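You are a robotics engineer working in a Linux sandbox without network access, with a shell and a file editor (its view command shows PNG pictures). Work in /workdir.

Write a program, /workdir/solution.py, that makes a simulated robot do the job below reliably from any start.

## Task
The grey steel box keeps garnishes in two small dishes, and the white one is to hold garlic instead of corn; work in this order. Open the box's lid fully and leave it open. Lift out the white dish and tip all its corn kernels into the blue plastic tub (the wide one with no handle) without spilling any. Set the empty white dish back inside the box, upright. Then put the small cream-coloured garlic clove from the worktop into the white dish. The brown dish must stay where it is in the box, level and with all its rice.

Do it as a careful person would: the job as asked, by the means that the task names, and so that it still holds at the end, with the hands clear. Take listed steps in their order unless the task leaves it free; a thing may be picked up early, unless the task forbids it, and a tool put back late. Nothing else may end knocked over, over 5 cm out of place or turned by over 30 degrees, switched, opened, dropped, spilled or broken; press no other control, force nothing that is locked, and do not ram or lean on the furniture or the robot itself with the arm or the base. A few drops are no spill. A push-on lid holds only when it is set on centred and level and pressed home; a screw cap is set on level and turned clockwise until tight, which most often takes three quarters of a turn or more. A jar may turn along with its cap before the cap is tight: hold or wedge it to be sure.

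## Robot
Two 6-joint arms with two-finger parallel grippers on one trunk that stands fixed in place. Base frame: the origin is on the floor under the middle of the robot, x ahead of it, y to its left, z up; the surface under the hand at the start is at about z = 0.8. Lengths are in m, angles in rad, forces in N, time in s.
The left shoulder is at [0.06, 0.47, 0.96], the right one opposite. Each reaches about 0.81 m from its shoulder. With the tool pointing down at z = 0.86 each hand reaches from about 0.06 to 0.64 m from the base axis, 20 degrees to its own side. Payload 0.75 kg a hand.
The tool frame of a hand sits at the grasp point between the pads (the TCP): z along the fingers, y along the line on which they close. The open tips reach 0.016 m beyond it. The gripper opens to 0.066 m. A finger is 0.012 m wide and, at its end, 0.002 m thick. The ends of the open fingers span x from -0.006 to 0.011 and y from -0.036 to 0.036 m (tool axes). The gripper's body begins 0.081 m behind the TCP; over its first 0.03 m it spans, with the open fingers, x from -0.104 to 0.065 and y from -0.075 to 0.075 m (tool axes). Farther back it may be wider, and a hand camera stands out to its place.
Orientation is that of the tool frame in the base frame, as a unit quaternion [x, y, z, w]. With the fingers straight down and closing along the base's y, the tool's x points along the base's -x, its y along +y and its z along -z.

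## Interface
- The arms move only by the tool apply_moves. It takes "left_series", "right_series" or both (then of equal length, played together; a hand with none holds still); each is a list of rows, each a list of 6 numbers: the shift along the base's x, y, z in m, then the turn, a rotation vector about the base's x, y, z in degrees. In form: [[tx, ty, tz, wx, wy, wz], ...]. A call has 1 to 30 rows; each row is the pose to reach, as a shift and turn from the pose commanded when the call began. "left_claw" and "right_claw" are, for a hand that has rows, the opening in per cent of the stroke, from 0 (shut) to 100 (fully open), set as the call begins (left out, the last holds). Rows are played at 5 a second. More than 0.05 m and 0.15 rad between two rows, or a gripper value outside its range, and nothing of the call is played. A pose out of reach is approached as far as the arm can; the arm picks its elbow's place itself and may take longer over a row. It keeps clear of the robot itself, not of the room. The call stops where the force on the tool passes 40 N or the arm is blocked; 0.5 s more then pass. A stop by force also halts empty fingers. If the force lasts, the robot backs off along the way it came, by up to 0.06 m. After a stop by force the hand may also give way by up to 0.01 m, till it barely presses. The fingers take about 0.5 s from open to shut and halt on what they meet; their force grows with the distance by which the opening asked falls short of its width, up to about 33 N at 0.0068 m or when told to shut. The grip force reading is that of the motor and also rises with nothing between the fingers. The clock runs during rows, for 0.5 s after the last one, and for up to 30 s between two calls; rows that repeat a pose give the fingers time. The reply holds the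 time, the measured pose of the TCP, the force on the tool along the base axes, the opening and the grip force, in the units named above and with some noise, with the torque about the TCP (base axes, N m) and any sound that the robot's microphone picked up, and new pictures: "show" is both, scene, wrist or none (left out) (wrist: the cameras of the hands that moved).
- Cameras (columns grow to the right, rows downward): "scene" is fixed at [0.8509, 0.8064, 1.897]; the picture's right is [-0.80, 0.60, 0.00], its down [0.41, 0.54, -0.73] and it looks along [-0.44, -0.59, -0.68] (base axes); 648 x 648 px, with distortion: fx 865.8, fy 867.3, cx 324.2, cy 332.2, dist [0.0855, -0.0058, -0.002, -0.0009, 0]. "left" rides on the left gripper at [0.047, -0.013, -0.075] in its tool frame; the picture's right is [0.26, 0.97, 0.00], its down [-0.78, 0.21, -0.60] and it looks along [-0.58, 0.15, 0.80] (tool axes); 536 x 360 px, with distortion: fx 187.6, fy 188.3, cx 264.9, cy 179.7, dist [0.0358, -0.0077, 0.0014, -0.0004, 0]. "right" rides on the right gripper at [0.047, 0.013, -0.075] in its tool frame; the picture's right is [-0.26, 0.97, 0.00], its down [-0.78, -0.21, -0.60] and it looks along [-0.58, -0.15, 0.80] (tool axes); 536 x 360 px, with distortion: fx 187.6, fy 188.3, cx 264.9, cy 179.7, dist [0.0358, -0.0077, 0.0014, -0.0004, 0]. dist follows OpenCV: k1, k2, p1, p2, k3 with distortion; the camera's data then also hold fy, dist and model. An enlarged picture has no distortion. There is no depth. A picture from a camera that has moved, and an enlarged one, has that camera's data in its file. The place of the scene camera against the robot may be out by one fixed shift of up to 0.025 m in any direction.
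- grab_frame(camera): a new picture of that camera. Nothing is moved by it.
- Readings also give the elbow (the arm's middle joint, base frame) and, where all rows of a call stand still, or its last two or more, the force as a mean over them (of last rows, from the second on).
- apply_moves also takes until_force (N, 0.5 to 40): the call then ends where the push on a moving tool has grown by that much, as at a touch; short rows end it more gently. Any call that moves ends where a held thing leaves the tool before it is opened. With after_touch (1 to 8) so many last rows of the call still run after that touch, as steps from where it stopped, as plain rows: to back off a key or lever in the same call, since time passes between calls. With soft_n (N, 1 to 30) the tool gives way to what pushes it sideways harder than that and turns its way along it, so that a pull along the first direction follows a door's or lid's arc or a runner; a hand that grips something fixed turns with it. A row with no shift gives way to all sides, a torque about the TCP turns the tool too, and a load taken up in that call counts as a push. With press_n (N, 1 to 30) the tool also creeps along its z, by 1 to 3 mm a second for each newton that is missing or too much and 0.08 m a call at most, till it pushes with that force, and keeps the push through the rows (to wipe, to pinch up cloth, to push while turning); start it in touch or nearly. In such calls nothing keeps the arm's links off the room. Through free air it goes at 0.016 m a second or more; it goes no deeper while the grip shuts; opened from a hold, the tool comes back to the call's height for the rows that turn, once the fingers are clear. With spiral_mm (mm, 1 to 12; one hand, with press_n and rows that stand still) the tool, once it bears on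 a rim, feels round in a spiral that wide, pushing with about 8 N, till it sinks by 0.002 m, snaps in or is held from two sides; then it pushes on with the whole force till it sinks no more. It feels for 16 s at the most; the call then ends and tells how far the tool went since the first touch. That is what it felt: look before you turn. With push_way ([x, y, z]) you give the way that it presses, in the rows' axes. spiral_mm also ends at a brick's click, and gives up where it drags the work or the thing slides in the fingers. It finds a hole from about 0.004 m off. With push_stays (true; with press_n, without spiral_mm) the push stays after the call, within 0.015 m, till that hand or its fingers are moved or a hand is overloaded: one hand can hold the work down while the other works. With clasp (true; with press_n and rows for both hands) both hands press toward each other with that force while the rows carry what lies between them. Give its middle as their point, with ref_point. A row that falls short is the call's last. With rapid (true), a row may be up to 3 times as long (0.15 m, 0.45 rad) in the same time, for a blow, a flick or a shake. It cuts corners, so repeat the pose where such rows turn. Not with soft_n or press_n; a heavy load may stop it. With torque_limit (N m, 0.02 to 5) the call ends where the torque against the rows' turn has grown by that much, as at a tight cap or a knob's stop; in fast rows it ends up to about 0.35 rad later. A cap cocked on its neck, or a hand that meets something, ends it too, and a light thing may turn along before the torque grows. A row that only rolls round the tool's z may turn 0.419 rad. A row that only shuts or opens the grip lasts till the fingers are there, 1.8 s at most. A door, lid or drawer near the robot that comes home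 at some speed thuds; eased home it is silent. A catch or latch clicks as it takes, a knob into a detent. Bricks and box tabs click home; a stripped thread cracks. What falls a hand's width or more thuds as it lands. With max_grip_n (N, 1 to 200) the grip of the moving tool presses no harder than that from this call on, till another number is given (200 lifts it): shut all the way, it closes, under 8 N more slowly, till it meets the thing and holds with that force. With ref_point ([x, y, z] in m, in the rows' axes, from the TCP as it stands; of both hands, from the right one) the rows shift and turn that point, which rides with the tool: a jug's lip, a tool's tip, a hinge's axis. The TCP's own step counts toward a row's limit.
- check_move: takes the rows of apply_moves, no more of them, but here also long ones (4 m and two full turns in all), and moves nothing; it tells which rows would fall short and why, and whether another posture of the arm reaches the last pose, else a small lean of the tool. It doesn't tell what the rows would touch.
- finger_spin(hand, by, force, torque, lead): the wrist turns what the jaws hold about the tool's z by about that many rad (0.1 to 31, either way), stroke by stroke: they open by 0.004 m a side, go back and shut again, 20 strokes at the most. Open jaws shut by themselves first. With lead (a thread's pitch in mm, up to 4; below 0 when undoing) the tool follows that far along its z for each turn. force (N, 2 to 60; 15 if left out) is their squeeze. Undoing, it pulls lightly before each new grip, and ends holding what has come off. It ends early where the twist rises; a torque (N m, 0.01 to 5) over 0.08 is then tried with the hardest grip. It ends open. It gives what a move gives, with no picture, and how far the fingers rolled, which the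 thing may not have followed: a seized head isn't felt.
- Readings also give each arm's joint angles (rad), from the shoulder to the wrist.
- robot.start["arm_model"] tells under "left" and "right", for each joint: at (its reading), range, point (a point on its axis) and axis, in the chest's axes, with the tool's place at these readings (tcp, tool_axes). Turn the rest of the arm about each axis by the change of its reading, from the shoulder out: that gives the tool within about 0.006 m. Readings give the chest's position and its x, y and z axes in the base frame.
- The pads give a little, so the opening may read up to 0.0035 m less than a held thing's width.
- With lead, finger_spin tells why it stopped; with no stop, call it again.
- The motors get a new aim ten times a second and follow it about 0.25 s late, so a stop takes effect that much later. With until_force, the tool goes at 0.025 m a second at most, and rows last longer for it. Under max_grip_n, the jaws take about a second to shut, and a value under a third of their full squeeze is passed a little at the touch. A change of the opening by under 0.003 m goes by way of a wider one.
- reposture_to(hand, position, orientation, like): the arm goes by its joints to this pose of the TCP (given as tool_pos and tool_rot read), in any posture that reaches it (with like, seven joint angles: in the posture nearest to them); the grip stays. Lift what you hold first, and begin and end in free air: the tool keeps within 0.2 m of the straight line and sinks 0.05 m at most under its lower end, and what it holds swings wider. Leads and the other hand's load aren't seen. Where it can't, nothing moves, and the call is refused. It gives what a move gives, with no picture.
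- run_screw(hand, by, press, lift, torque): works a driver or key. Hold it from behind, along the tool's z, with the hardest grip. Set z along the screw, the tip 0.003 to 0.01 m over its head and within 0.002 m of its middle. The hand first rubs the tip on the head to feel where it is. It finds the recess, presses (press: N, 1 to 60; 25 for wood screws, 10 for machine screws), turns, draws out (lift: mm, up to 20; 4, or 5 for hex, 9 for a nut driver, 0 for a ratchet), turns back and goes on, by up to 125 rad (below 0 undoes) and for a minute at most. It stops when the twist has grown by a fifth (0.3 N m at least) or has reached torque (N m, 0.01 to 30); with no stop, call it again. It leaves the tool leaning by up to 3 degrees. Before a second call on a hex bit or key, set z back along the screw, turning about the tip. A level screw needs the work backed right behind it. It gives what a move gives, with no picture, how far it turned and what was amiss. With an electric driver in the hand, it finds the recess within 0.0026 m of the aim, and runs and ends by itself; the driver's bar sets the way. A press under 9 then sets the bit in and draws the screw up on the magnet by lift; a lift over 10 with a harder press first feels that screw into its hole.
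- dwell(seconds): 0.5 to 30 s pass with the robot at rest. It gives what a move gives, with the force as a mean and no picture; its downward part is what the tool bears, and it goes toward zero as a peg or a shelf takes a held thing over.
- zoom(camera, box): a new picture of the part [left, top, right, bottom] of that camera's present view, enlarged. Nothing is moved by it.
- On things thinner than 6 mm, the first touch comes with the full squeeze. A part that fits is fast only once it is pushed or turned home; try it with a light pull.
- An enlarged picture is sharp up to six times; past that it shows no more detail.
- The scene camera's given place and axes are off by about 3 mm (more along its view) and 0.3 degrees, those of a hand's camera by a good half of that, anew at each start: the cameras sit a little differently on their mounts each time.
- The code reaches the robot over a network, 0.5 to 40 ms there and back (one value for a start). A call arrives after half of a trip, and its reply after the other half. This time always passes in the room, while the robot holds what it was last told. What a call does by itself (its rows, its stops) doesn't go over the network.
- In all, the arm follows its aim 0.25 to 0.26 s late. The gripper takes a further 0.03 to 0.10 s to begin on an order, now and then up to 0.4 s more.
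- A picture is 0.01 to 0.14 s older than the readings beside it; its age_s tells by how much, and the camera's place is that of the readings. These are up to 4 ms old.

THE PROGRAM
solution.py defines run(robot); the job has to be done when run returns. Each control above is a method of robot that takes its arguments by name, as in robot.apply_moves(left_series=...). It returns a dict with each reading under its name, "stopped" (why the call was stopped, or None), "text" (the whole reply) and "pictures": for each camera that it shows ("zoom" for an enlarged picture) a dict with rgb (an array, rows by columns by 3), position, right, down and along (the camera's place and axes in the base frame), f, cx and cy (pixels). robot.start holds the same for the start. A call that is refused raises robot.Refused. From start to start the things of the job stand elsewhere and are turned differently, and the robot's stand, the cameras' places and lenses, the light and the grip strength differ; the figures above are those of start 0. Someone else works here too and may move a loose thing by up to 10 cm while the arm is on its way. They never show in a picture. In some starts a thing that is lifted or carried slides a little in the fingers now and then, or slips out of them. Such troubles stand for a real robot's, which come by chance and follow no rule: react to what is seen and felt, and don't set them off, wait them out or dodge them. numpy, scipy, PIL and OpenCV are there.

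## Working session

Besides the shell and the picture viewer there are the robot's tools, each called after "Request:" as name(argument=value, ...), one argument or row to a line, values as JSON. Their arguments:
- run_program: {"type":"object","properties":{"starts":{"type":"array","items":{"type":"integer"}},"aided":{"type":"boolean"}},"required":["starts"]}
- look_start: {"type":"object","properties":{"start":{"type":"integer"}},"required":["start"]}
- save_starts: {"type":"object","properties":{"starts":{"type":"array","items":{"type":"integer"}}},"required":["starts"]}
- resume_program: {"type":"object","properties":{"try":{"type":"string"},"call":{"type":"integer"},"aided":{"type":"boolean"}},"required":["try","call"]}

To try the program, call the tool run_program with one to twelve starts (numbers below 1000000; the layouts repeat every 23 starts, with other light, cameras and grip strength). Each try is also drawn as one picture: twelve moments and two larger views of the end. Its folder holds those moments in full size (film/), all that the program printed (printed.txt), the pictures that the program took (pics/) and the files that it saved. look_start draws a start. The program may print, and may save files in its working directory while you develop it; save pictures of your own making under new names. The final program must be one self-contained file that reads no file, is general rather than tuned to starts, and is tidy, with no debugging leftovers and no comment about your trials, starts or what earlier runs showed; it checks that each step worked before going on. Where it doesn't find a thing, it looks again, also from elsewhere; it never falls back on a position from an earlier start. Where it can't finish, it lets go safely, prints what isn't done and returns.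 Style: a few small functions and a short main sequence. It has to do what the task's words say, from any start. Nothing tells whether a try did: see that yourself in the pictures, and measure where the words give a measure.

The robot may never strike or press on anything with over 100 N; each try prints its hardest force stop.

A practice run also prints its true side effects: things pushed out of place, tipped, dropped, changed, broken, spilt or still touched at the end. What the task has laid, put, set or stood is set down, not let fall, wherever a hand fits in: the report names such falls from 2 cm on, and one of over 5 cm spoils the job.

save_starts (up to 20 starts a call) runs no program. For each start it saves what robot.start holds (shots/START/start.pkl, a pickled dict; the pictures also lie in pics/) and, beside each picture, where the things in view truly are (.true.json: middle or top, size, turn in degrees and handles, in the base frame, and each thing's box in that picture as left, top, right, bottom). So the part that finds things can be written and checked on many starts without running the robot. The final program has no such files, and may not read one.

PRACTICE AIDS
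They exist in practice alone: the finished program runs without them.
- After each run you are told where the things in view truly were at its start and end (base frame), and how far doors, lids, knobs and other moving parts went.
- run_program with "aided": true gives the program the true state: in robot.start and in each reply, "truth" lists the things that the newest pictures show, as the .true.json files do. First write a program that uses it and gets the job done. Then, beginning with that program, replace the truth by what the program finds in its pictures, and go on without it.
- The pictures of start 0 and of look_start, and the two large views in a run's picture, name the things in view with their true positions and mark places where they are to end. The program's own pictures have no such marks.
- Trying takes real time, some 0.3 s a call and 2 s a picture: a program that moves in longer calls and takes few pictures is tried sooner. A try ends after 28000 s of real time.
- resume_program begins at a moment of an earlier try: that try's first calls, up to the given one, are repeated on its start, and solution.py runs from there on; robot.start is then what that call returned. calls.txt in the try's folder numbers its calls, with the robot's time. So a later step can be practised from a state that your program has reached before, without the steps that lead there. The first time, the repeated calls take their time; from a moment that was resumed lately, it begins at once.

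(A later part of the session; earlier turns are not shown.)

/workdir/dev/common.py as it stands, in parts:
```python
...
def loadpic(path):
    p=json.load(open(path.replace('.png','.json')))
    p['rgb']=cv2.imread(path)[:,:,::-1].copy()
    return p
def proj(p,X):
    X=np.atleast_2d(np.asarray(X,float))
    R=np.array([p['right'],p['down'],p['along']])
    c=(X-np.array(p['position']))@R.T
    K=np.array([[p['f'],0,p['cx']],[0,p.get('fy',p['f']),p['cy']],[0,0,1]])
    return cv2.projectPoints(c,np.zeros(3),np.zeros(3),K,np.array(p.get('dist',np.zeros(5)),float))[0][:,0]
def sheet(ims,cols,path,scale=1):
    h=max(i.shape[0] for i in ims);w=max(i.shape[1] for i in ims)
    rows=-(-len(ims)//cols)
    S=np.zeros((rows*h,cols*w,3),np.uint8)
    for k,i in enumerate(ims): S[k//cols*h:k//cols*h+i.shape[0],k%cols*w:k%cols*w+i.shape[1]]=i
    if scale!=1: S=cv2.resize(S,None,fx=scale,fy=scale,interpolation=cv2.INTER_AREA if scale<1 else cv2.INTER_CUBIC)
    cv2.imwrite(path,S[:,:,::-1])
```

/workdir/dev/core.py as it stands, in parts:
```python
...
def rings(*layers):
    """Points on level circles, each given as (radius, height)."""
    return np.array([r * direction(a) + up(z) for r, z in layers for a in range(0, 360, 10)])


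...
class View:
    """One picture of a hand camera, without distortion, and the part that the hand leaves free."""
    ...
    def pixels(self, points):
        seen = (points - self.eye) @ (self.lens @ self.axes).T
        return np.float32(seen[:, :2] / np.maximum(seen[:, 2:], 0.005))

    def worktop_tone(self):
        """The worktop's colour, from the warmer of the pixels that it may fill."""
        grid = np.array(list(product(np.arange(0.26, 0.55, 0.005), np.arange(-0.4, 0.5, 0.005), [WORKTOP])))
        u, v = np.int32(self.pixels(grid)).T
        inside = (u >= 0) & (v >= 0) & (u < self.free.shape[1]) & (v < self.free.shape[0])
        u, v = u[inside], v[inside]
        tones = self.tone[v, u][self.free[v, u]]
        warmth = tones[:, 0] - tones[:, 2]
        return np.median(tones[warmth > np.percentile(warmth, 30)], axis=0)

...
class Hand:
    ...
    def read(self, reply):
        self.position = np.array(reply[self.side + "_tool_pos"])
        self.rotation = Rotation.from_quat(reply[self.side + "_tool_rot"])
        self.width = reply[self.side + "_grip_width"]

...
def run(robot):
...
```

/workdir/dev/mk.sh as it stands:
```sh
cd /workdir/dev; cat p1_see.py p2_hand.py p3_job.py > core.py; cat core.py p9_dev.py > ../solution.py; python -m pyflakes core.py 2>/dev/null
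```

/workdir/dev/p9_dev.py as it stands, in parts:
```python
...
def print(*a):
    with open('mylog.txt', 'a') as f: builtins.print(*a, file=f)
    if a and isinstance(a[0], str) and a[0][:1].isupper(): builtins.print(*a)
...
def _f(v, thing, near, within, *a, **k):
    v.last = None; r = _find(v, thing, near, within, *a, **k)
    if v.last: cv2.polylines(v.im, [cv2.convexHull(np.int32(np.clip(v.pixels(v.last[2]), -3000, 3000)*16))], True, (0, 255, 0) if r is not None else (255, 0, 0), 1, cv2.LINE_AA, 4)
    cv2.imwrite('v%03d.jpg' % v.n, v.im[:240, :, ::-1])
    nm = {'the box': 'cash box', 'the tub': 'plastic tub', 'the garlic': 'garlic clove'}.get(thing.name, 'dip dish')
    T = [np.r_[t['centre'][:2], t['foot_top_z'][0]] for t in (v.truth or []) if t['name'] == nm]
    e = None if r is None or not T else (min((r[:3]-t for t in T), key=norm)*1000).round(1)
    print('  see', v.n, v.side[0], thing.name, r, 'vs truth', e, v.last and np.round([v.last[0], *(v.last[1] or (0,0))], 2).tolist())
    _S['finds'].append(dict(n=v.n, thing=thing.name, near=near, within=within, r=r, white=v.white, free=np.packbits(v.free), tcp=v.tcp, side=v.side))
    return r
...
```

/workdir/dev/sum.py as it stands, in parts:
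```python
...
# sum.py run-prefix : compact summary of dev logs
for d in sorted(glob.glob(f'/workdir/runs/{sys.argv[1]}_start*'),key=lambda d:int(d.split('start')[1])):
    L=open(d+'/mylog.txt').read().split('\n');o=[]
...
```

```bash
cd /workdir; cut -c1-190 runs/013_start16/mylog.txt | head -90; cat dev/t2.py; cat dev/common.py
```

```text
1 l t2 to [0.2818 0.0714 1.1333] [0. 0. 0.] err [ 1.3 -2.6 -5.9] F [ 12. -24.  16.] w 0.066  
2 l t5 to [0.3  0.38 1.1 ] [-20.   0.   0.] err [2.  2.2 4.8] F [11. -6. 10.] w 0.066  
3 r t6 to [ 0.2991 -0.1906  1.1352] [0. 0. 0.] err [ 0.5  0.9 -0.3] F [5. 7. 8.] w 0.0658  
4 r t9 to [ 0.3  -0.38  1.1 ] [20.  0.  0.] err [1.9 0.8 1.4] F [11.  5.  8.] w 0.0658  
5 l t12 to [ 0.3748 -0.0149  1.0975] [-57.  25. -57.] err [0.7 3.7 0.9] F [-16.  26. -16.] w 0.066  
  see 6 l the box [ 0.433  -0.1131  0.7936  2.963 ] vs truth [ 3.   6.9 -6.4] [0.09, 0.91, -0.98]
7 l t15 to [ 0.3792 -0.0289  1.0532] [-57.  30. -57.] err [  2.2   0.6 -18.7] F [ 16. -24.   7.] w 0.066  
  see 8 l the box [ 0.4398 -0.1094  0.7929  3.2474] vs truth [ 9.8 10.6 -7.1] [0.1, 0.89, -0.98]
9 l t20 to [0.3  0.38 1.1 ] [-20.   0.   0.] err [ 2.3 -0.3  3.4] F [13. -6.  6.] w 0.066  
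10 r t22 to [ 0.4121 -0.1357  1.0967] [44. 10. 44.] err [-0.3 -2.2 -2.2] F [-14. -15. -12.] w 0.0658  
  see 11 r the box [ 0.4323 -0.13    0.7927  0.3664] vs truth [  2.3 -10.   -7.3] [0.12, 0.91, -0.97]
12 r t27 to [ 0.3926 -0.1657  0.9749] [90. 25.  0.] err [-1.3 -0.5  0. ] F [6. 5. 3.] w 0.0658  
13 r t28 to [ 0.3938 -0.1652  0.9748] [90. 25.  0.] err [-2.6 -1.   0.1] F [-2. -1.  1.] w 0.0658  
  see 14 r the box [ 0.4316 -0.1201  0.7966  0.3474] vs truth [ 1.6 -0.1 -3.4] [0.11, 0.92, -0.86]
15 r t29 to [ 0.3917 -0.139   0.9425] [90. 25.  0.] err [-0.7 -3.   6.3] F [2. 1. 5.] w 0.04  
16 r t30 to [ 0.3923 -0.119   0.9002] [90. 25.  0.] err [ 0.8 -3.6  4. ] F [3. 1. 6.] w 0.04  
17 r t34 to [ 0.3923 -0.119   0.9002] [90. 25.  0.] err [-0.3 -3.1  1.9] F [-3. -3.  4.] w 0.0048  
18 r t37 to [ 0.4651 -0.1216  0.9892] [90. 25.  0.] err [-4.5 -3.  -6.1] F [-19. -11.  -7.] w 0.004  
19 l t40 to [ 0.354  -0.0113  0.9379] [-25.  57.   0.] err [-5.   7.1  3.2] F [-6. 15.  2.] w 0.0  
20 l t42 to [ 0.412  -0.0308  0.9402] [-25.  57.   0.] err [-4.6  5.  -1.4] F [-8. 15.  2.] w 0.0  
21 r t44 to [ 0.4651 -0.1216  0.9892] [90. 25.  0.] err [-3.5 -2.8 -6.1] F [5. 3. 3.] w 0.0253  
22 r t46 to [ 0.4751 -0.1416  1.0392] [90. 25.  0.] err [ -1.3  -0.9 -12.9] F [-8. -4. -9.] w 0.0254  
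23 r t49 to [ 0.3  -0.38  1.1 ] [20.  0.  0.] err [2.2 0.6 0.4] F [10.  4.  6.] w 0.0254  
24 l t52 to [ 0.5275 -0.0243  0.9979] [-25.  57.   0.] err [-3.4  4.5 -3.4] F [-15.  18.  -2.] w 0.0  
25 l t54 to [0.4075 0.0157 1.0379] [-25.  57.   0.] err [  3.2  -0.3 -15.8] F [ 11. -16.  -0.] w 0.0661  
26 l t58 to [ 0.4012 -0.0259  0.9975] [-55.  20. -55.] err [-3.3  3.7 -0. ] F [-17.  25.  -8.] w 0.0661  
  see 27 l the corn [ 0.4109 -0.0669  0.7973 -2.4179] vs truth [-15.1   1.1  -6.7] [0.3, 0.74, -0.87]
28 l t60 to [ 0.379  -0.0182  0.9927] [-57.  20. -57.] err [  0.6   2.1 -19.6] F [ 17. -24.   4.] w 0.0661  
  see 29 l the white dish [ 0.4218 -0.056   0.8064 -2.712 ] vs truth [-4.2 12.   2.4] [0.55, 0.86, -0.74]
30 l t64 to [0.4  0.22 1.11] [-36.   0. -36.] err [  3.2  -1.3 -11. ] F [ 1. -1. -6.] w 0.0661  
  see 31 l the tub [0.4303 0.1719 0.7948 0.6082] vs truth [-3.7  0.9 -5.2] [0.59, 0.87, -0.98]
32 l t67 to [ 0.3998 -0.024   0.9779] [-55.  15. -55.] err [-3.3  7.9 -1. ] F [-17.  25.  -7.] w 0.0661  
  see 33 l the white dish [ 0.4225 -0.0592  0.8081 -1.3218] vs truth [-3.5  8.8  4.1] [0.54, 0.83, -0.75]
best the white dish (0.00425041457860811, array([ -0.0322,   0.027 ,   0.033 , -40.5903,  15.    ,  89.4097]))
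35 l t74 to [ 0.3904 -0.0322  0.9261] [-41.  15.  89.] err [-0.6  4.   3.9] F [  6. -10.   7.] w 0.0201  
36 l t75 to [ 0.3909 -0.0362  0.9223] [-41.  15.  89.] err [-1.1  7.2  0. ] F [-16.  27.  -6.] w 0.0201  
  see 37 l the white dish [ 0.4279 -0.0548  0.8083 -1.306 ] vs truth [ 1.9 13.2  4.3] [0.41, 0.88, -0.62]
38 l t78 to [ 0.3969 -0.035   0.8713] [-41.  15.  89.] err [-2.   2.3  6.7] F [ 4. -7.  6.] w 0.0201  
  see 39 l the white dish [ 0.4303 -0.0535  0.8068 -1.8552] vs truth [ 4.3 14.5  2.8] [0.49, 0.72, -0.66]
40 l t80 to [ 0.4001 -0.0288  0.8338] [-41.  15.  89.] err [-3.  -0.9 11.8] F [  8. -17.  10.] w 0.0192  
41 l t80 to [ 0.4012 -0.0256  0.8338] [-41.  15.  89.] err [-4.2 -4.2 11.4] F [ 14. -27.  11.] w 0.0186  
42 l t81 to [ 0.4024 -0.0223  0.8338] [-41.  15.  89.] err [-5.7 -6.  11.8] F [ 13. -29.  11.] w 0.0185  
43 l t83 to [ 0.4024 -0.0223  0.8338] [-41.  15.  89.] err [-4.7 -1.5  7.8] F [  9. -19.  10.] w 0.002  
44 l t85 to [ 0.4024 -0.0223  0.9638] [-41.  15.  89.] err [ -3.5   4.6 -24.6] F [ -6.   7. -10.] w 0.0019  
best the tub (-0.00766938669738887, 110.57087441734097)
45 l t90 to [0.4216 0.1984 0.9768] [111.   0.  89.] err [-1.7  1.3 -9.5] F [ 18. -14.   2.] w 0.0019  
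  see 46 l the tub [ 0.4313  0.1738  0.797  -1.0873] vs truth [-2.7  2.8 -3. ] [0.68, 0.85, -0.98]
47 l t94 to [0.4336 0.1637 0.9928] [111. -65.  89.] err [-0.6  1.5 -9. ] F [15. -8. -5.] w 0.0019  
48 l t98 to [0.4125 0.22   0.9726] [ 111. -107.   89.] err [-1.5 -0.3  7. ] F [ 3. -2.  6.] w 0.0019  
50 l t100 to [0.4125 0.22   0.9726] [ 111. -107.   89.] err [-3.   4.1  4.5] F [-9.  3.  8.] w 0.0019  
51 l t103 to [0.4483 0.1245 0.964 ] [111.   0.  89.] err [-2.   5.   1.9] F [-19.  16.  -8.] w 0.0021  
52 l t107 to [ 0.4024 -0.0223  0.9638] [-41.  15.  89.] err [ 5.7 29.  -4.1] F [-10.  13.  -7.] w 0.0 stopped in row 20 (left hand): the held thing left the tool; the commanded pose is now t
Trouble: the left hand was stopped (stopped in row 20 (left hand): the held thing left the tool; the commanded pose is now the measured one)
53 l t109 to [0.4081 0.0067 0.9597] [-12.  12.  89.] err [ 3.5  1.6 -9.8] F [ 18. -24.   4.] w 0.0199  
54 l t113 to [0.3  0.38 1.1 ] [-20.   0.   0.] err [ 5.7 -3.1 11.9] F [12. -5.  7.] w 0.0199  
55 r t114 to [ 0.3  -0.38  1.1 ] [20.  0.  0.] err [-0.6 -1.6  1.6] F [-1. -2. -3.] w 0.0369  
56 r t116 to [ 0.3  -0.38  1.1 ] [20.  0.  0.] err [-0.6 -1.5  1.7] F [-1. -1. -2.] w 0.0369  
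57 l t118 to [0.4  0.22 1.11] [-36.   0. -36.] err [-0.1  1.7 11.3] F [-18.  13. -15.] w 0.0199  
58 l t120 to [0.4  0.22 1.11] [-36.   0. -36.] err [ 0.6  1.4 11.2] F [-7.  7. -5.] w 0.0657  
  see 59 l the tub [0.4305 0.1725 0.7948 0.4242] vs truth [-3.5  1.5 -5.2] [0.48, 0.55, -0.98]
60 l t124 to [ 0.4007 -0.0116  0.974 ] [-55.  20. -55.] err [1.4 4.6 7.5] F [-14.  20.  -5.] w 0.0657  
  see 61 l the white dish [ 0.4164 -0.0781  0.7805 -1.5378] vs truth [  3.4   4.9 -23.5] [0.41, 0.93, -0.71]
best the white dish (0.0014958829845037069, array([ -0.0322,   0.027 ,   0.033 , -41.9695,  18.    ,  88.0305]))
63 l t131 to [ 0.3842 -0.0511  0.8985] [-42.  18.  88.] err [ 3.7  1.9 12.1] F [ 4. -6.  7.] w 0.0206  
64 l t132 to [ 0.3806 -0.0529  0.8925] [-42.  18.  88.] err [ 3.8  1.9 12.4] F [ 4. -6.  7.] w 0.0206  
  see 65 l the white dish [ 0.4198 -0.0724  0.7788 -1.5732] vs truth [  6.8  10.6 -25.2] [0.43, 0.94, -0.67]
66 l t134 to [ 0.3838 -0.0474  0.8358] [-42.  18.  88.] err [ 2.3  1.5 12.3] F [ 2. -6.  6.] w 0.0206  
  see 67 l the white dish [ 0.4218 -0.0657  0.7976 -3.571 ] vs truth [ 8.8 17.3 -6.4] [0.42, 0.68, -0.43]
68 l t135 to [ 0.3873 -0.0402  0.8246] [-42.  18.  88.] err [ 3.2 -2.  17.4] F [ 12. -21.  10.] w 0.0196  
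69 l t136 to [ 0.3865 -0.0368  0.8246] [-42.  18.  88.] err [ 3.7 -4.5 17.2] F [ 14. -26.   9.] w 0.019  
70 l t137 to [ 0.3859 -0.0342  0.8246] [-42.  18.  88.] err [ 3.2 -4.5 17.3] F [ 16. -26.  10.] w 0.0189  
71 l t138 to [ 0.3859 -0.0342  0.8246] [-42.  18.  88.] err [0.4 1.  9.9] F [0. 0. 4.] w 0.0  
Trouble: the dish's rim was missed
72 l t140 to [ 0.3859 -0.0342  0.8246] [-42.  18.  88.] err [ 3.   2.2 11.3] F [-0.  3.  4.] w 0.0194  
73 l t145 to [0.3  0.38 1.1 ] [-20.   0.   0.] err [ 5.5 -3.1 11.9] F [ 9. -5.  5.] w 0.0201  
74 r t146 to [ 0.3  -0.38  1.1 ] [20.  0.  0.] err [-0.7 -1.6  2. ] F [ 1. -1.  2.] w 0.0493  
75 r t148 to [ 0.3  -0.38  1.1 ] [20.  0.  0.] err [-0.7 -1.5  2. ] F [ 1. -1.  2.] w 0.0493  
76 l t150 to [0.4  0.22 1.11] [-36.   0. -36.] err [ 2.3  2.  12.6] F [-17.  14. -15.] w 0.0201  
77 l t152 to [0.4  0.22 1.11] [-36.   0. -36.] err [ 2.4  1.8 12.8] F [-10.   8.  -6.] w 0.0661  
  see 78 l the tub [0.4309 0.1725 0.795  0.0379] vs truth [-3.1  1.5 -5. ] [0.47, 0.55, -0.98]
79 l t156 to [ 0.3931 -0.0232  0.974 ] [-56.  20. -56.] err [1.2 4.2 6.9] F [-15.  24.  -6.] w 0.0661  
  see 80 l the white dish [ 0.4097 -0.0718  0.7802 -0.5921] vs truth [  0.7   6.2 -23.8] [0.41, 0.93, -0.73]
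best the white dish (-0.0002439321251402393, array([ -0.0322,   0.027 ,   0.033 , -57.1633,  18.    ,  72.8367]))
81 l t162 to [ 0.3775 -0.0448  0.8982] [-57.  18.  73.] err [ 3.3  1.9 13.9] F [ 5. -5.  6.] w 0.0207  
82 l t162 to [ 0.3742 -0.0466  0.8922] [-57.  18.  73.] err [ 3.8  2.3 13. ] F [ 4. -5.  6.] w 0.0207  
  see 83 l the white dish [ 0.4117 -0.0653  0.7788 -0.8386] vs truth [  2.7  12.7 -25.2] [0.44, 0.94, -0.71]
84 l t164 to [ 0.3758 -0.0406  0.8358] [-57.  18.  73.] err [ 0.5  0.9 14. ] F [ 2. -6.  6.] w 0.0207  
85 l t165 to [ 0.379  -0.0392  0.8358] [-57.  18.  73.] err [ 0.6  1.8 13.2] F [ 2. -5.  5.] w 0.0207  
  see 86 l the white dish [ 0.4181 -0.0569  0.8007 -8.6213] vs truth [ 9.1 21.1 -3.3] [0.39, 0.7, -0.5]
87 l t167 to [ 0.3853 -0.0317  0.8277] [-57.  18.  73.] err [ 0.   1.4 12.6] F [ 4. -7.  5.] w 0.0207  
from common import *
exec(open('core.py').read())
np.set_printoptions(precision=3,suppress=True,linewidth=200)
import sys
class Fake:
    def __init__(s,st): s.start=st
import builtins
out=[]
def print(*a): out.append(a)
for s in range(23):
    T=truth(s);L=Hand(Fake(start(s)),'left');R=Hand(Fake(start(s)),'right')
    g=lambda n:np.r_[T[n]['centre'][:2],.8,0]
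    job=SimpleNamespace(box=g('cash box'),tub=g('plastic tub'));job.dish=job.box+[0,.058,.004,0]
    line=f'{s} box{job.box[:2]} tub{job.tub[:2]}'
    for FLIPS in((0,),(180,)):
        try:
            o=plan_pinch(L,job);line+=f' | side {bearing(o)%360:.0f} {o[3:].round()} room {out[-1][1][1]*1000:.0f}'
            h=plan_pour(L,o,job);line+=f' pour {h} {out[-1][1][1]*1000:.0f}'
        except Failure as e: line+=str(e)
    for H in(L,R):
        p=plan_reach(H,g('garlic clove')[:3]+up(.017),job,.04);d=plan_reach(H,job.dish[:3]+up(.025),job,.025)
        line+=' |'+(' -' if p is None else ' l%.0f %.0f'%(p[2][4],p[1]*1000))+(' -' if d is None else ' l%.0f %.0f'%(d[2][4],d[1]*1000))
    builtins.print(line)
import json,pickle,glob,numpy as np,cv2
from scipy.spatial.transform import Rotation as Rot
def truth(s):
    T={}
    for f in glob.glob(f'/workdir/shots/{s}/pics/*.true.json'):
        for t in json.load(open(f))['things']: T[t['name']]=t
    return T
def start(s): return pickle.load(open(f'/workdir/shots/{s}/start.pkl','rb'))
def loadpic(path):
    p=json.load(open(path.replace('.png','.json')))
    p['rgb']=cv2.imread(path)[:,:,::-1].copy()
    return p
def proj(p,X):
    X=np.atleast_2d(np.asarray(X,float))
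    R=np.array([p['right'],p['down'],p['along']])
    c=(X-np.array(p['position']))@R.T
    K=np.array([[p['f'],0,p['cx']],[0,p.get('fy',p['f']),p['cy']],[0,0,1]])
    return cv2.projectPoints(c,np.zeros(3),np.zeros(3),K,np.array(p.get('dist',np.zeros(5)),float))[0][:,0]
def sheet(ims,cols,path,scale=1):
    h=max(i.shape[0] for i in ims);w=max(i.shape[1] for i in ims)
    rows=-(-len(ims)//cols)
    S=np.zeros((rows*h,cols*w,3),np.uint8)
    for k,i in enumerate(ims): S[k//cols*h:k//cols*h+i.shape[0],k%cols*w:k%cols*w+i.shape[1]]=i
    if scale!=1: S=cv2.resize(S,None,fx=scale,fy=scale,interpolation=cv2.INTER_AREA if scale<1 else cv2.INTER_CUBIC)
    cv2.imwrite(path,S[:,:,::-1])
```

```bash
cd /workdir/dev; cat > c3.py <<'E'
from common import *
import sys
np.set_printoptions(precision=2,suppress=True,linewidth=200)
ims=[]
for d in sorted(glob.glob('/workdir/runs/013_start*'))+['/workdir/runs/012_start0']:
    F=pickle.load(open(d+'/finds.pkl','rb'))
    L=pickle.load(open(d+'/log.pkl','rb'))
    f=F[0]
    files=sorted(glob.glob(d+'/pics/*_left.png'))[1:]
    p=loadpic(files[0])
    box=[t for t in L[0][2]['truth'] if t['name']=='cash box'][0]
    c=np.array(box['centre'][:2])
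    g=np.array([[c[0]+x,c[1]+y,.88] for x in np.linspace(-.07,.07,15) for y in np.linspace(-.1,.1,21)])
    uv=proj(p,g).astype(int);ok=(uv[:,0]>=0)&(uv[:,0]<536)&(uv[:,1]>=0)&(uv[:,1]<200)
    t=np.log(p['rgb'][uv[ok,1],uv[ok,0]]+4.)-f['white']
    print(d[-7:],'white',np.exp(f['white']).round(),'lid',np.median(t,0),'b-r',np.percentile(t[:,2]-t[:,0],[10,50,90]),'b',np.percentile(t[:,2],[10,50,90]))
    ims.append(p['rgb'])
sheet(ims,3,'/tmp/a.png',0.8)
E
python c3.py
```

```text
start10 white [153. 136. 130.] lid [-0.1  -0.02 -0.01] b-r [0.08 0.09 0.1 ] b [-0.09 -0.01  0.01]
start15 white [175. 159. 143.] lid [-0.3  -0.2  -0.11] b-r [0.18 0.19 0.2 ] b [-0.21 -0.11 -0.09]
start16 white [150. 142. 139.] lid [-0.04 -0.    0.  ] b-r [0.04 0.05 0.06] b [-0.07  0.    0.04]
_start2 white [170. 148. 127.] lid [-0.25 -0.14 -0.05] b-r [0.19 0.2  0.21] b [-0.13 -0.05 -0.  ]
start20 white [167. 147. 138.] lid [-0.12 -0.02  0.01] b-r [0.12 0.13 0.15] b [-0.07  0.01  0.05]
start22 white [181. 156. 148.] lid [-0.2  -0.07 -0.02] b-r [0.17 0.18 0.2 ] b [-0.13 -0.02  0.04]
_start4 white [120. 121. 119.] lid [-0.03 -0.01  0.  ] b-r [0.02 0.03 0.05] b [-0.08  0.    0.03]
_start7 white [162. 141. 124.] lid [-0.24 -0.14 -0.08] b-r [0.16 0.17 0.19] b [-0.13 -0.08 -0.02]
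_start0 white [153. 131. 124.] lid [-0.19 -0.04 -0.01] b-r [0.16 0.17 0.18] b [-0.08 -0.01  0.03]
```

View /tmp/a.png

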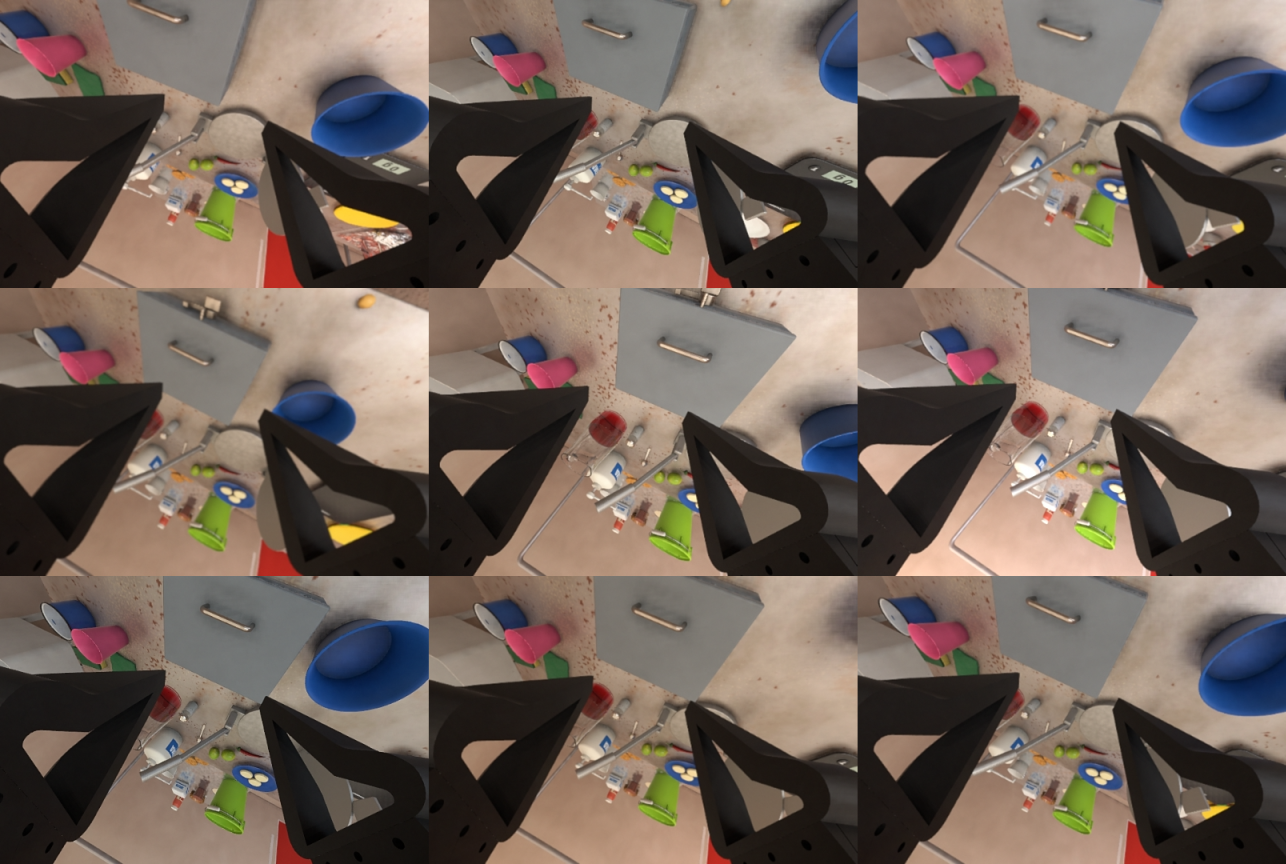

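```bash
cd /workdir/dev; cat ../runs/013_start16/printed.txt | cut -c1-600; cat > tr.py <<'E'
import sys,pickle,numpy as np,glob
# tr.py runglob name [name..]: calls at which a thing's true place changed (mm)
for d in sorted(glob.glob(f'/workdir/runs/{sys.argv[1]}'),key=lambda d:int(d.split('start')[1])):
  L=pickle.load(open(d+'/log.pkl','rb'))
  for name in sys.argv[2:]:
    last=None;o=[]
    for i,(n,k,r) in enumerate(L):
        T=[t for t in r.get('truth',[]) if t['name']==name]
        if not T: continue
        C=lambda t:t.get('centre') or t.get('top')
        if name=='dip dish': T=[t for t in T if 'white' in str(t)] or T
        t=max(T,key=lambda t:C(t)[1]);c=np.r_[C(t),t.get('tilt',0)/1000]
        if last is None or abs(c-last).max()>.0025: o.append(f"{i}:{(c*1000).round().astype(int).tolist()}");last=c
    print(d.split('/')[-1],name,' '.join(o).replace(', ',','))
E
python - <<'E'
import pickle
L=pickle.load(open('/workdir/runs/013_start16/log.pkl','rb'))
for t in L[33][2]['truth']:
    if t['name'] in('cash box','dip dish'): print(t)
print(L[52][2]['text'][:900])
E
python tr.py '013_start[12]*' 'dip dish'
```

```text
Trouble: the left hand was stopped (stopped in row 20 (left hand): the held thing left the tool; the commanded pose is now the measured one)
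Trouble: the dish's rim was missed
Trouble: the dish's rim was missed
Not done: empty the white dish into the tub; put the garlic into the white dish
{'name': 'dip dish', 'centre': [0.426, -0.068, 0.819], 'size': [0.085, 0.083, 0.03], 'yaw': -89.0, 'tilt': 0, 'foot_top_z': [0.804, 0.834]}
{'name': 'cash box', 'top': [0.427, -0.123, 0.804], 'size': [0.244, 0.174], 'yaw': -89.0}
{'name': 'dip dish', 'centre': [0.427, -0.183, 0.819], 'size': [0.085, 0.083, 0.03], 'yaw': -89.0, 'tilt': 0, 'foot_top_z': [0.804, 0.834]}
{'name': 'cash box', 'centre': [0.427, -0.123, 0.832], 'size': [0.25, 0.18, 0.065], 'yaw': -89.0, 'tilt': 0, 'foot_top_z': [0.8, 0.865]}
t: 107.4
left_tool_pos: [0.4081, 0.0067, 0.9597]
left_tool_rot: [0.79, 0.607, 0.055, 0.07]
left_ft_force: [-9.6, 12.9, -6.6]
left_wrist_torque: [-0.28, -0.09, -0.01]
left_grip_width: 0.0
left_gripper_force: 26.2
left_joint angles: [0.967, 0.782, 0.0, 0.705, -0.117, 1.522, -0.867]
left_elbow: [0.2044, 0.2616, 1.1289]
right_tool_pos: [0.2995, -0.3814, 1.1018]
right_tool_rot: [-0.175, 0.985, 0.008, -0.003]
right_ft_force: [4.4, 1.8, 6.3]
right_wrist_torque: [-0.13, 0.37, 0.01]
right_grip_width: 0.0254
right_gripper_force: 0.1
right_joint angles: [0.34, -0.332, 0.0, 1.773, 0.017, 1.705, -0.009]
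right_elbow: [0.0216, -0.484, 1.2613]
left joints allow a turn about the tool's z of: [2.094, -3.84]
chest position: [-0.0, 0.0001, 0.9599]
chest axes: [[1.0, 0.0, 0.0], [0.0, 1.0, 0.0], [0.0, 0.0, 1.0]]
stopped in row 20 (left hand): the held thing left the tool; the commanded pose is now the measure
013_start2 dip dish 29:[482,-64,819,0] 42:[482,-60,819,0] 43:[479,-56,919,6] 44:[473,72,940,14] 46:[503,152,939,78] 47:[478,136,952,121] 50:[491,142,932,13] 51:[480,-54,938,5] 52:[482,-56,844,5] 53:[484,-57,820,4] 54:[483,-58,819,0]
013_start10 dip dish 27:[428,-116,819,0] 42:[428,-114,820,4] 43:[430,-106,921,1] 44:[467,121,913,16] 46:[473,206,953,79] 47:[449,175,957,121] 50:[455,204,919,15] 51:[432,-105,934,0] 52:[430,-106,832,1] 53:[431,-110,819,1] 54:[428,-108,819,0] 55:[426,-105,819,0]
013_start15 dip dish 27:[431,-113,819,0] 40:[428,-115,819,1] 41:[424,-115,916,4] 42:[252,224,938,17] 44:[323,168,945,81] 45:[331,198,953,122] 48:[318,181,933,17] 49:[422,-117,939,3] 50:[423,-116,844,3] 51:[425,-117,820,2]
013_start16 dip dish 27:[426,-68,819,0] 43:[428,-62,822,8] 44:[430,-51,911,4] 45:[408,227,929,17] 47:[429,146,927,78] 48:[407,164,946,121] 50:[405,169,943,120] 51:[434,155,926,19] 52:[413,-83,819,180] 72:[411,-80,819,180] 92:[409,-77,819,180]
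013_start20 dip dish 27:[434,39,819,0] 44:[426,44,916,2] 45:[425,363,935,13] 47:[476,287,941,78] 48:[463,320,953,120] 50:[462,323,952,120] 51:[461,294,931,14] 52:[430,42,925,2] 53:[429,42,836,4] 54:[433,39,821,5] 55:[434,39,819,0]
013_start22 dip dish 30:[431,-16,819,0] 47:[431,-12,821,5] 48:[428,-5,914,1] 49:[356,356,941,14] 51:[375,273,946,77] 52:[368,300,943,118] 55:[370,278,930,15] 56:[429,-4,938,1] 57:[429,-6,846,2] 58:[431,-8,820,3] 59:[429,-6,819,0] 60:[428,-3,819,0]
```

```bash
cd /workdir/dev; cat > lib1.py <<'E'
from common import *
import os
exec(open('/workdir/dev/core.py').read())
np.set_printoptions(precision=3,suppress=True,linewidth=200)
class Run:
    """Rebuilds the views of a logged run."""
    def __init__(s,d):
        s.d=d if d[0]=='/' else '/workdir/runs/'+d
        s.L=pickle.load(open(s.d+'/log.pkl','rb'));s.F=pickle.load(open(s.d+'/finds.pkl','rb'))
        s.files={}
        for side in('left','right'):
            fs=sorted(glob.glob(f'{s.d}/pics/*_{side}.png'))
            ns=[i for i,(n,k,r) in enumerate(s.L) if side in r['pictures']]
            s.files.update({(n,side):f for n,f in zip(ns,fs)})
    def view(s,f,white=None):
        p=loadpic(s.files[f['n'],f['side']]);v=View(p,f['tcp'],[])
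        v.free=np.unpackbits(f['free']).reshape(360,536)>0;v.rgb=p['rgb']
        if white is not None: v.tone-=white
        return v
    def white(s,side):
        return s.view([f for f in s.F if f['side']==side][0]).worktop_tone()
    def truth(s,n,name):
        return [t for t in s.L[n][2].get('truth',[]) if t['name']==name and 'centre' in t]
def runs(pat): return [Run(d) for d in sorted(glob.glob('/workdir/runs/'+pat),key=lambda d:int(d.split('start')[1]))]
E
python - <<'E'
import re
s=open('/workdir/dev/p1_see.py').read()
s=s.replace("warmth > np.percentile(warmth, 30)","warmth > np.percentile(warmth, 70)")
open('/workdir/dev/p1_see.py','w').write(s)
E
sh mk.sh; cat > c4.py <<'E'
from lib1 import *
for R in runs('01[23]*'):
    o=R.d[-7:]
    for side in('left','right'):
        F=[f for f in R.F if f['side']==side]
        if not F: continue
        w=R.white(side);v=R.view(F[0],w)
        c=np.array(R.truth(0,'cash box')[0]['centre'][:2])
        g=np.array([[c[0]+x,c[1]+y,.88] for x in np.linspace(-.07,.07,15) for y in np.linspace(-.1,.1,21)])
        uv=np.int32(v.pixels(g));uv=uv[(uv>=0).all(1)&(uv<[536,360]).all(1)];uv=uv[v.free[uv[:,1],uv[:,0]]]
        t=np.median(v.tone[uv[:,1],uv[:,0]],0)
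        o+=f' {side[0]} lid {t.round(2)} b-r {t[2]-t[0]:.2f}'
    print(o)
    for nm,h,r in(('garlic',.008,.004),('white dish',.02,.03)):
      o=[]
      for f in R.F:
        if nm in f['thing'] and f['r'] is not None:
            v=R.view(f,R.white(f['side']))
            uv=np.int32(v.pixels(rings((r,h),(r/2,h))+f['r'][:3]));uv=uv[(uv>=0).all(1)&(uv<[536,360]).all(1)]
            o.append(np.median(v.tone[uv[:,1],uv[:,0]],0))
      if o: print('    ',nm,' '.join(str((x*100).round().astype(int).tolist()) for x in o[:3]+o[-2:]).replace(', ',','))
E
python c4.py
```

```text
_start0 l lid [-0.31 -0.2  -0.09] b-r 0.22 r lid [-0.28 -0.15 -0.03] b-r 0.26
     garlic [29,13,-37] [21,7,-38] [20,6,-39] [9,-5,-53] [-6,-12,-47]
     white dish [-19,-23,-42] [-20,-24,-43] [-18,-20,-44] [-14,-4,4] [-9,1,9]
_start2 l lid [-0.21 -0.1   0.01] b-r 0.22 r lid [-0.24 -0.11 -0.  ] b-r 0.23
     garlic [41,29,-9] [26,13,-31] [13,-1,-48] [14,1,-40] [21,11,-29]
     white dish [-7,-12,-40] [-7,-13,-41] [-6,-7,-36] [-6,5,14] [-5,5,12]
_start4 l lid [-0.24 -0.09  0.02] b-r 0.26
_start7 l lid [-0.2  -0.04  0.06] b-r 0.26 r lid [-0.26 -0.13 -0.01] b-r 0.25
     garlic [38,28,-11] [42,28,-13] [33,18,-29] [14,-4,-49] [16,4,-36]
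     white dish [-3,-2,-27] [-15,-14,-39] [-2,3,-24] [6,15,23] [6,15,21]
start10 l lid [-0.28 -0.18 -0.08] b-r 0.20 r lid [-0.28 -0.15 -0.05] b-r 0.23
     garlic [25,16,-18] [20,8,-39] [30,18,-22] [15,0,-46] [-10,-20,-57]
     white dish [-23,-30,-51] [-20,-25,-48] [-31,-35,-66] [-8,0,6] [-11,-3,2]
start15 l lid [-0.29 -0.19 -0.09] b-r 0.20 r lid [-0.27 -0.15 -0.05] b-r 0.22
     garlic [18,3,-38] [20,7,-38] [22,9,-32] [-19,-37,-82] [-1,-17,-57]
     white dish [-15,-14,-45] [-27,-32,-54] [-23,-27,-51] [-20,-10,-5] [-16,-6,1]
start16 l lid [-0.18 -0.05  0.07] b-r 0.25 r lid [-0.25 -0.11  0.02] b-r 0.26
     white dish [-2,0,-24] [-8,-6,-34] [-13,-6,-27] [15,26,33] [11,22,31]
start20 l lid [-0.19 -0.05  0.06] b-r 0.25 r lid [-0.23 -0.11  0.  ] b-r 0.24
     garlic [37,31,-10] [28,19,-21] [32,21,-23] [28,16,-31] [15,2,-37]
     white dish [-8,-9,-27] [-3,-3,-25] [-10,-11,-29] [-15,-6,-1] [-4,4,12]
start22 l lid [-0.18 -0.02  0.1 ] b-r 0.27 r lid [-0.24 -0.11  0.02] b-r 0.26
     garlic [30,43,49] [37,29,-12] [32,24,-18] [22,11,-32] [-2,-11,-43]
     white dish [3,11,-12] [-12,-5,-31] [-16,-10,-36] [8,19,27] [-5,8,17]
```

```bash
cd /workdir/dev; grep -n "garlic\|Trouble" ../runs/013_start2/mylog.txt ../runs/013_start15/mylog.txt ../runs/013_start22/mylog.txt| cut -c8-170; python tr.py '013_start[127]*' 'garlic clove' 'plastic tub'
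```

```text
/013_start2/mylog.txt:62:  see 61 l the garlic [ 0.3109  0.0893  0.7919 -0.0802] vs truth [ 8.9 -7.7 -8.1] [0.25, 0.68, -0.86]
/013_start2/mylog.txt:63:best the garlic (0.03798875369771274, (<<run_path>.Hand object at 0x7f5728994410>, array([ 0.    ,  0.    ,  0.018 , 65.8313, 20.    ,  0.
/013_start2/mylog.txt:67:  see 65 r the garlic [ 0.3075  0.0826  0.7952 -0.4618] vs truth [  5.5 -14.4  -4.8] [0.23, 0.78, -0.82]
/013_start2/mylog.txt:70:  see 68 r the garlic [ 0.3098  0.084   0.7939 -1.0921] vs truth [  7.8 -13.   -6.1] [0.28, 0.78, -0.77]
/013_start2/mylog.txt:72:  see 70 r the garlic None vs truth None None
/013_start2/mylog.txt:73:Trouble: the garlic is no longer where it was
/013_start2/mylog.txt:79:  see 77 l the garlic [ 0.3799  0.0162  0.799  -0.1584] vs truth [  8.9 -16.8   2. ] [0.16, 0.81, -0.86]
/013_start2/mylog.txt:80:best the garlic (0.032026769613092185, (<<run_path>.Hand object at 0x7f5728994410>, array([ 0.    ,  0.    ,  0.018 , -3.3473, 10.    , 30
/013_start2/mylog.txt:84:  see 81 r the garlic [ 0.3739  0.0188  0.7956 -0.1666] vs truth [  2.9 -14.2  -1.4] [0.17, 0.81, -0.84]
/013_start2/mylog.txt:87:  see 84 r the garlic [ 0.3758  0.0239  0.7962 -0.4472] vs truth [ 4.8 -9.1 -0.8] [0.22, 0.83, -0.81]
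/013_start2/mylog.txt:89:  see 86 r the garlic [ 0.3762  0.0241  0.7957 -0.6799] vs truth [ 5.2 -8.9 -1.3] [0.2, 0.83, -0.8]
/013_start2/mylog.txt:107:  see 105 r the garlic [ 0.4838 -0.0672  0.8025 -0.961 ] vs truth [-0.2 -7.2 -6.5] [0.21, 0.8, -0.79]
/013_start15/mylog.txt:60:  see 59 l the garlic [ 0.3326 -0.0026  0.796   1.0994] vs truth [ 7.6  3.4 -4. ] [0.28, 0.76, -0.84]
/013_start15/mylog.txt:61:best the garlic (0.04709999999999999, (<<run_path>.Hand object at 0x7fdb9a690410>, array([  0.    ,   0.    ,   0.018 ,  59.7483,   0.   
/013_start15/mylog.txt:65:  see 63 r the garlic [ 0.3116  0.0097  0.7954 -0.0152] vs truth [-13.4  15.7  -4.6] [0.3, 0.77, -0.82]
/013_start15/mylog.txt:68:  see 66 r the garlic [0.3122 0.0052 0.795  1.0075] vs truth [-12.8  11.2  -5. ] [0.23, 0.85, -0.8]
/013_start15/mylog.txt:70:  see 68 r the garlic None vs truth None None
/013_start15/mylog.txt:71:Trouble: the garlic is no longer where it was
/013_start15/mylog.txt:77:  see 74 l the garlic [ 0.3157 -0.0959  0.7989  0.597 ] vs truth [14.7  6.1  1.9] [0.29, 0.79, -0.83]
/013_start15/mylog.txt:78:best the garlic (0.03387587514033795, (<<run_path>.Hand object at 0x7fdb9a690410>, array([ 0.    ,  0.    ,  0.018 , -4.3484, 20.    ,  0
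/013_start15/mylog.txt:82:  see 78 r the garlic [ 0.288  -0.0858  0.7926  1.6673] vs truth [-13.   16.2  -4.4] [0.22, 0.81, -0.85]
/013_start15/mylog.txt:85:  see 81 r the garlic [ 0.2867 -0.0991  0.7931  2.8719] vs truth [-14.3   2.9  -3.9] [0.19, 0.89, -0.89]
/013_start15/mylog.txt:88:  see 84 r the garlic [ 0.2891 -0.0985  0.7921  4.5844] vs truth [-11.9   3.5  -4.9] [0.25, 0.86, -0.88]
/013_start15/mylog.txt:91:  see 87 r the garlic [ 0.2938 -0.1015  0.7927  5.0998] vs truth [-7.2  0.5 -4.3] [0.3, 0.87, -0.88]
/013_start15/mylog.txt:108:  see 105 r the garlic [ 0.415  -0.1127  0.7981  3.8767] vs truth [ -1.   14.3 -10.9] [0.29, 0.74, -0.92]
/013_start22/mylog.txt:66:  see 67 l the garlic [ 0.2452  0.2371  0.7946 -0.1312] vs truth [-11.8  26.1  -5.4] [0.23, 0.7, -0.84]
/013_start22/mylog.txt:67:best the garlic (0.0411, (<<run_path>.Hand object at 0x7f8c560b4980>, array([  0.    ,   0.    ,   0.018 , -21.4977,  10.    ,   0.    ])
/013_start22/mylog.txt:69:  see 69 l the garlic [0.2625 0.217  0.7984 0.5811] vs truth [ 5.5  6.  -1.6] [0.25, 0.83, -0.85]
/013_start22/mylog.txt:72:  see 72 l the garlic [ 0.2599  0.2139  0.7992 -0.0632] vs truth [ 2.9  2.9 -0.8] [0.26, 0.86, -0.85]
/013_start22/mylog.txt:74:  see 74 l the garlic [0.2596 0.2127 0.7996 0.1389] vs truth [ 2.6  1.7 -0.4] [0.36, 0.81, -0.85]
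/013_start22/mylog.txt:89:  see 90 l the garlic [ 0.4324 -0.0033  0.8004 -5.0818] vs truth [ 5.4  0.7 -8.6] [0.31, 0.75, -0.89]
013_start2 garlic clove 0:[302,97,807,0] 69:[354,49,807,48] 70:[360,44,807,49] 71:[371,33,806,23] 92:[368,26,856,25] 93:[466,-62,897,28] 94:[469,-61,908,28] 96:[483,-57,872,29] 97:[482,-59,858,29] 99:[483,-59,819,29] 100:[484,-60,818,23]
013_start2 plastic tub 0:[470,133,845,0]
013_start7 garlic clove 0:[278,128,807,0] 75:[290,123,807,30] 76:[272,122,848,31] 77:[431,-27,896,36] 78:[432,-26,904,36] 80:[437,-21,872,36] 81:[431,-22,858,36] 83:[433,-21,819,35] 84:[433,-21,818,23] 85:[428,-26,818,23]
013_start7 plastic tub 0:[308,249,845,0]
013_start10 garlic clove 0:[253,80,807,0] 75:[253,87,807,23] 76:[251,70,860,26] 77:[417,-113,904,20] 78:[419,-111,912,20] 80:[425,-104,877,20] 81:[424,-106,864,20] 83:[423,-107,823,20] 84:[423,-107,818,23]
013_start10 plastic tub 0:[451,193,845,0]
013_start15 garlic clove 0:[325,-6,807,0] 67:[307,-76,807,13] 68:[306,-78,807,16] 69:[301,-102,806,23] 92:[301,-95,806,23] 93:[303,-112,864,14] 94:[425,-126,905,40] 95:[425,-126,901,40] 97:[421,-121,862,40] 99:[419,-119,820,40] 100:[419,-126,818,23] 101:[416,-127,818,23]
013_start15 plastic tub 0:[320,188,845,0]
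013_start16 garlic clove 0:[303,-99,807,0]
013_start16 plastic tub 0:[434,171,845,0]
013_start20 garlic clove 0:[271,45,807,0] 73:[275,46,807,24] 74:[267,47,868,25] 75:[350,41,952,20] 76:[430,40,905,28] 77:[434,37,909,27] 79:[437,43,864,27] 81:[436,44,823,27] 82:[440,46,819,20]
013_start20 plastic tub 0:[458,303,845,0]
013_start22 garlic clove 0:[257,211,807,0] 77:[255,210,807,13] 78:[255,211,880,12] 79:[423,-8,909,11] 80:[423,-7,901,12] 82:[428,-6,868,11] 84:[427,-4,821,11] 85:[427,-4,819,20]
013_start22 plastic tub 0:[372,290,845,0]
```

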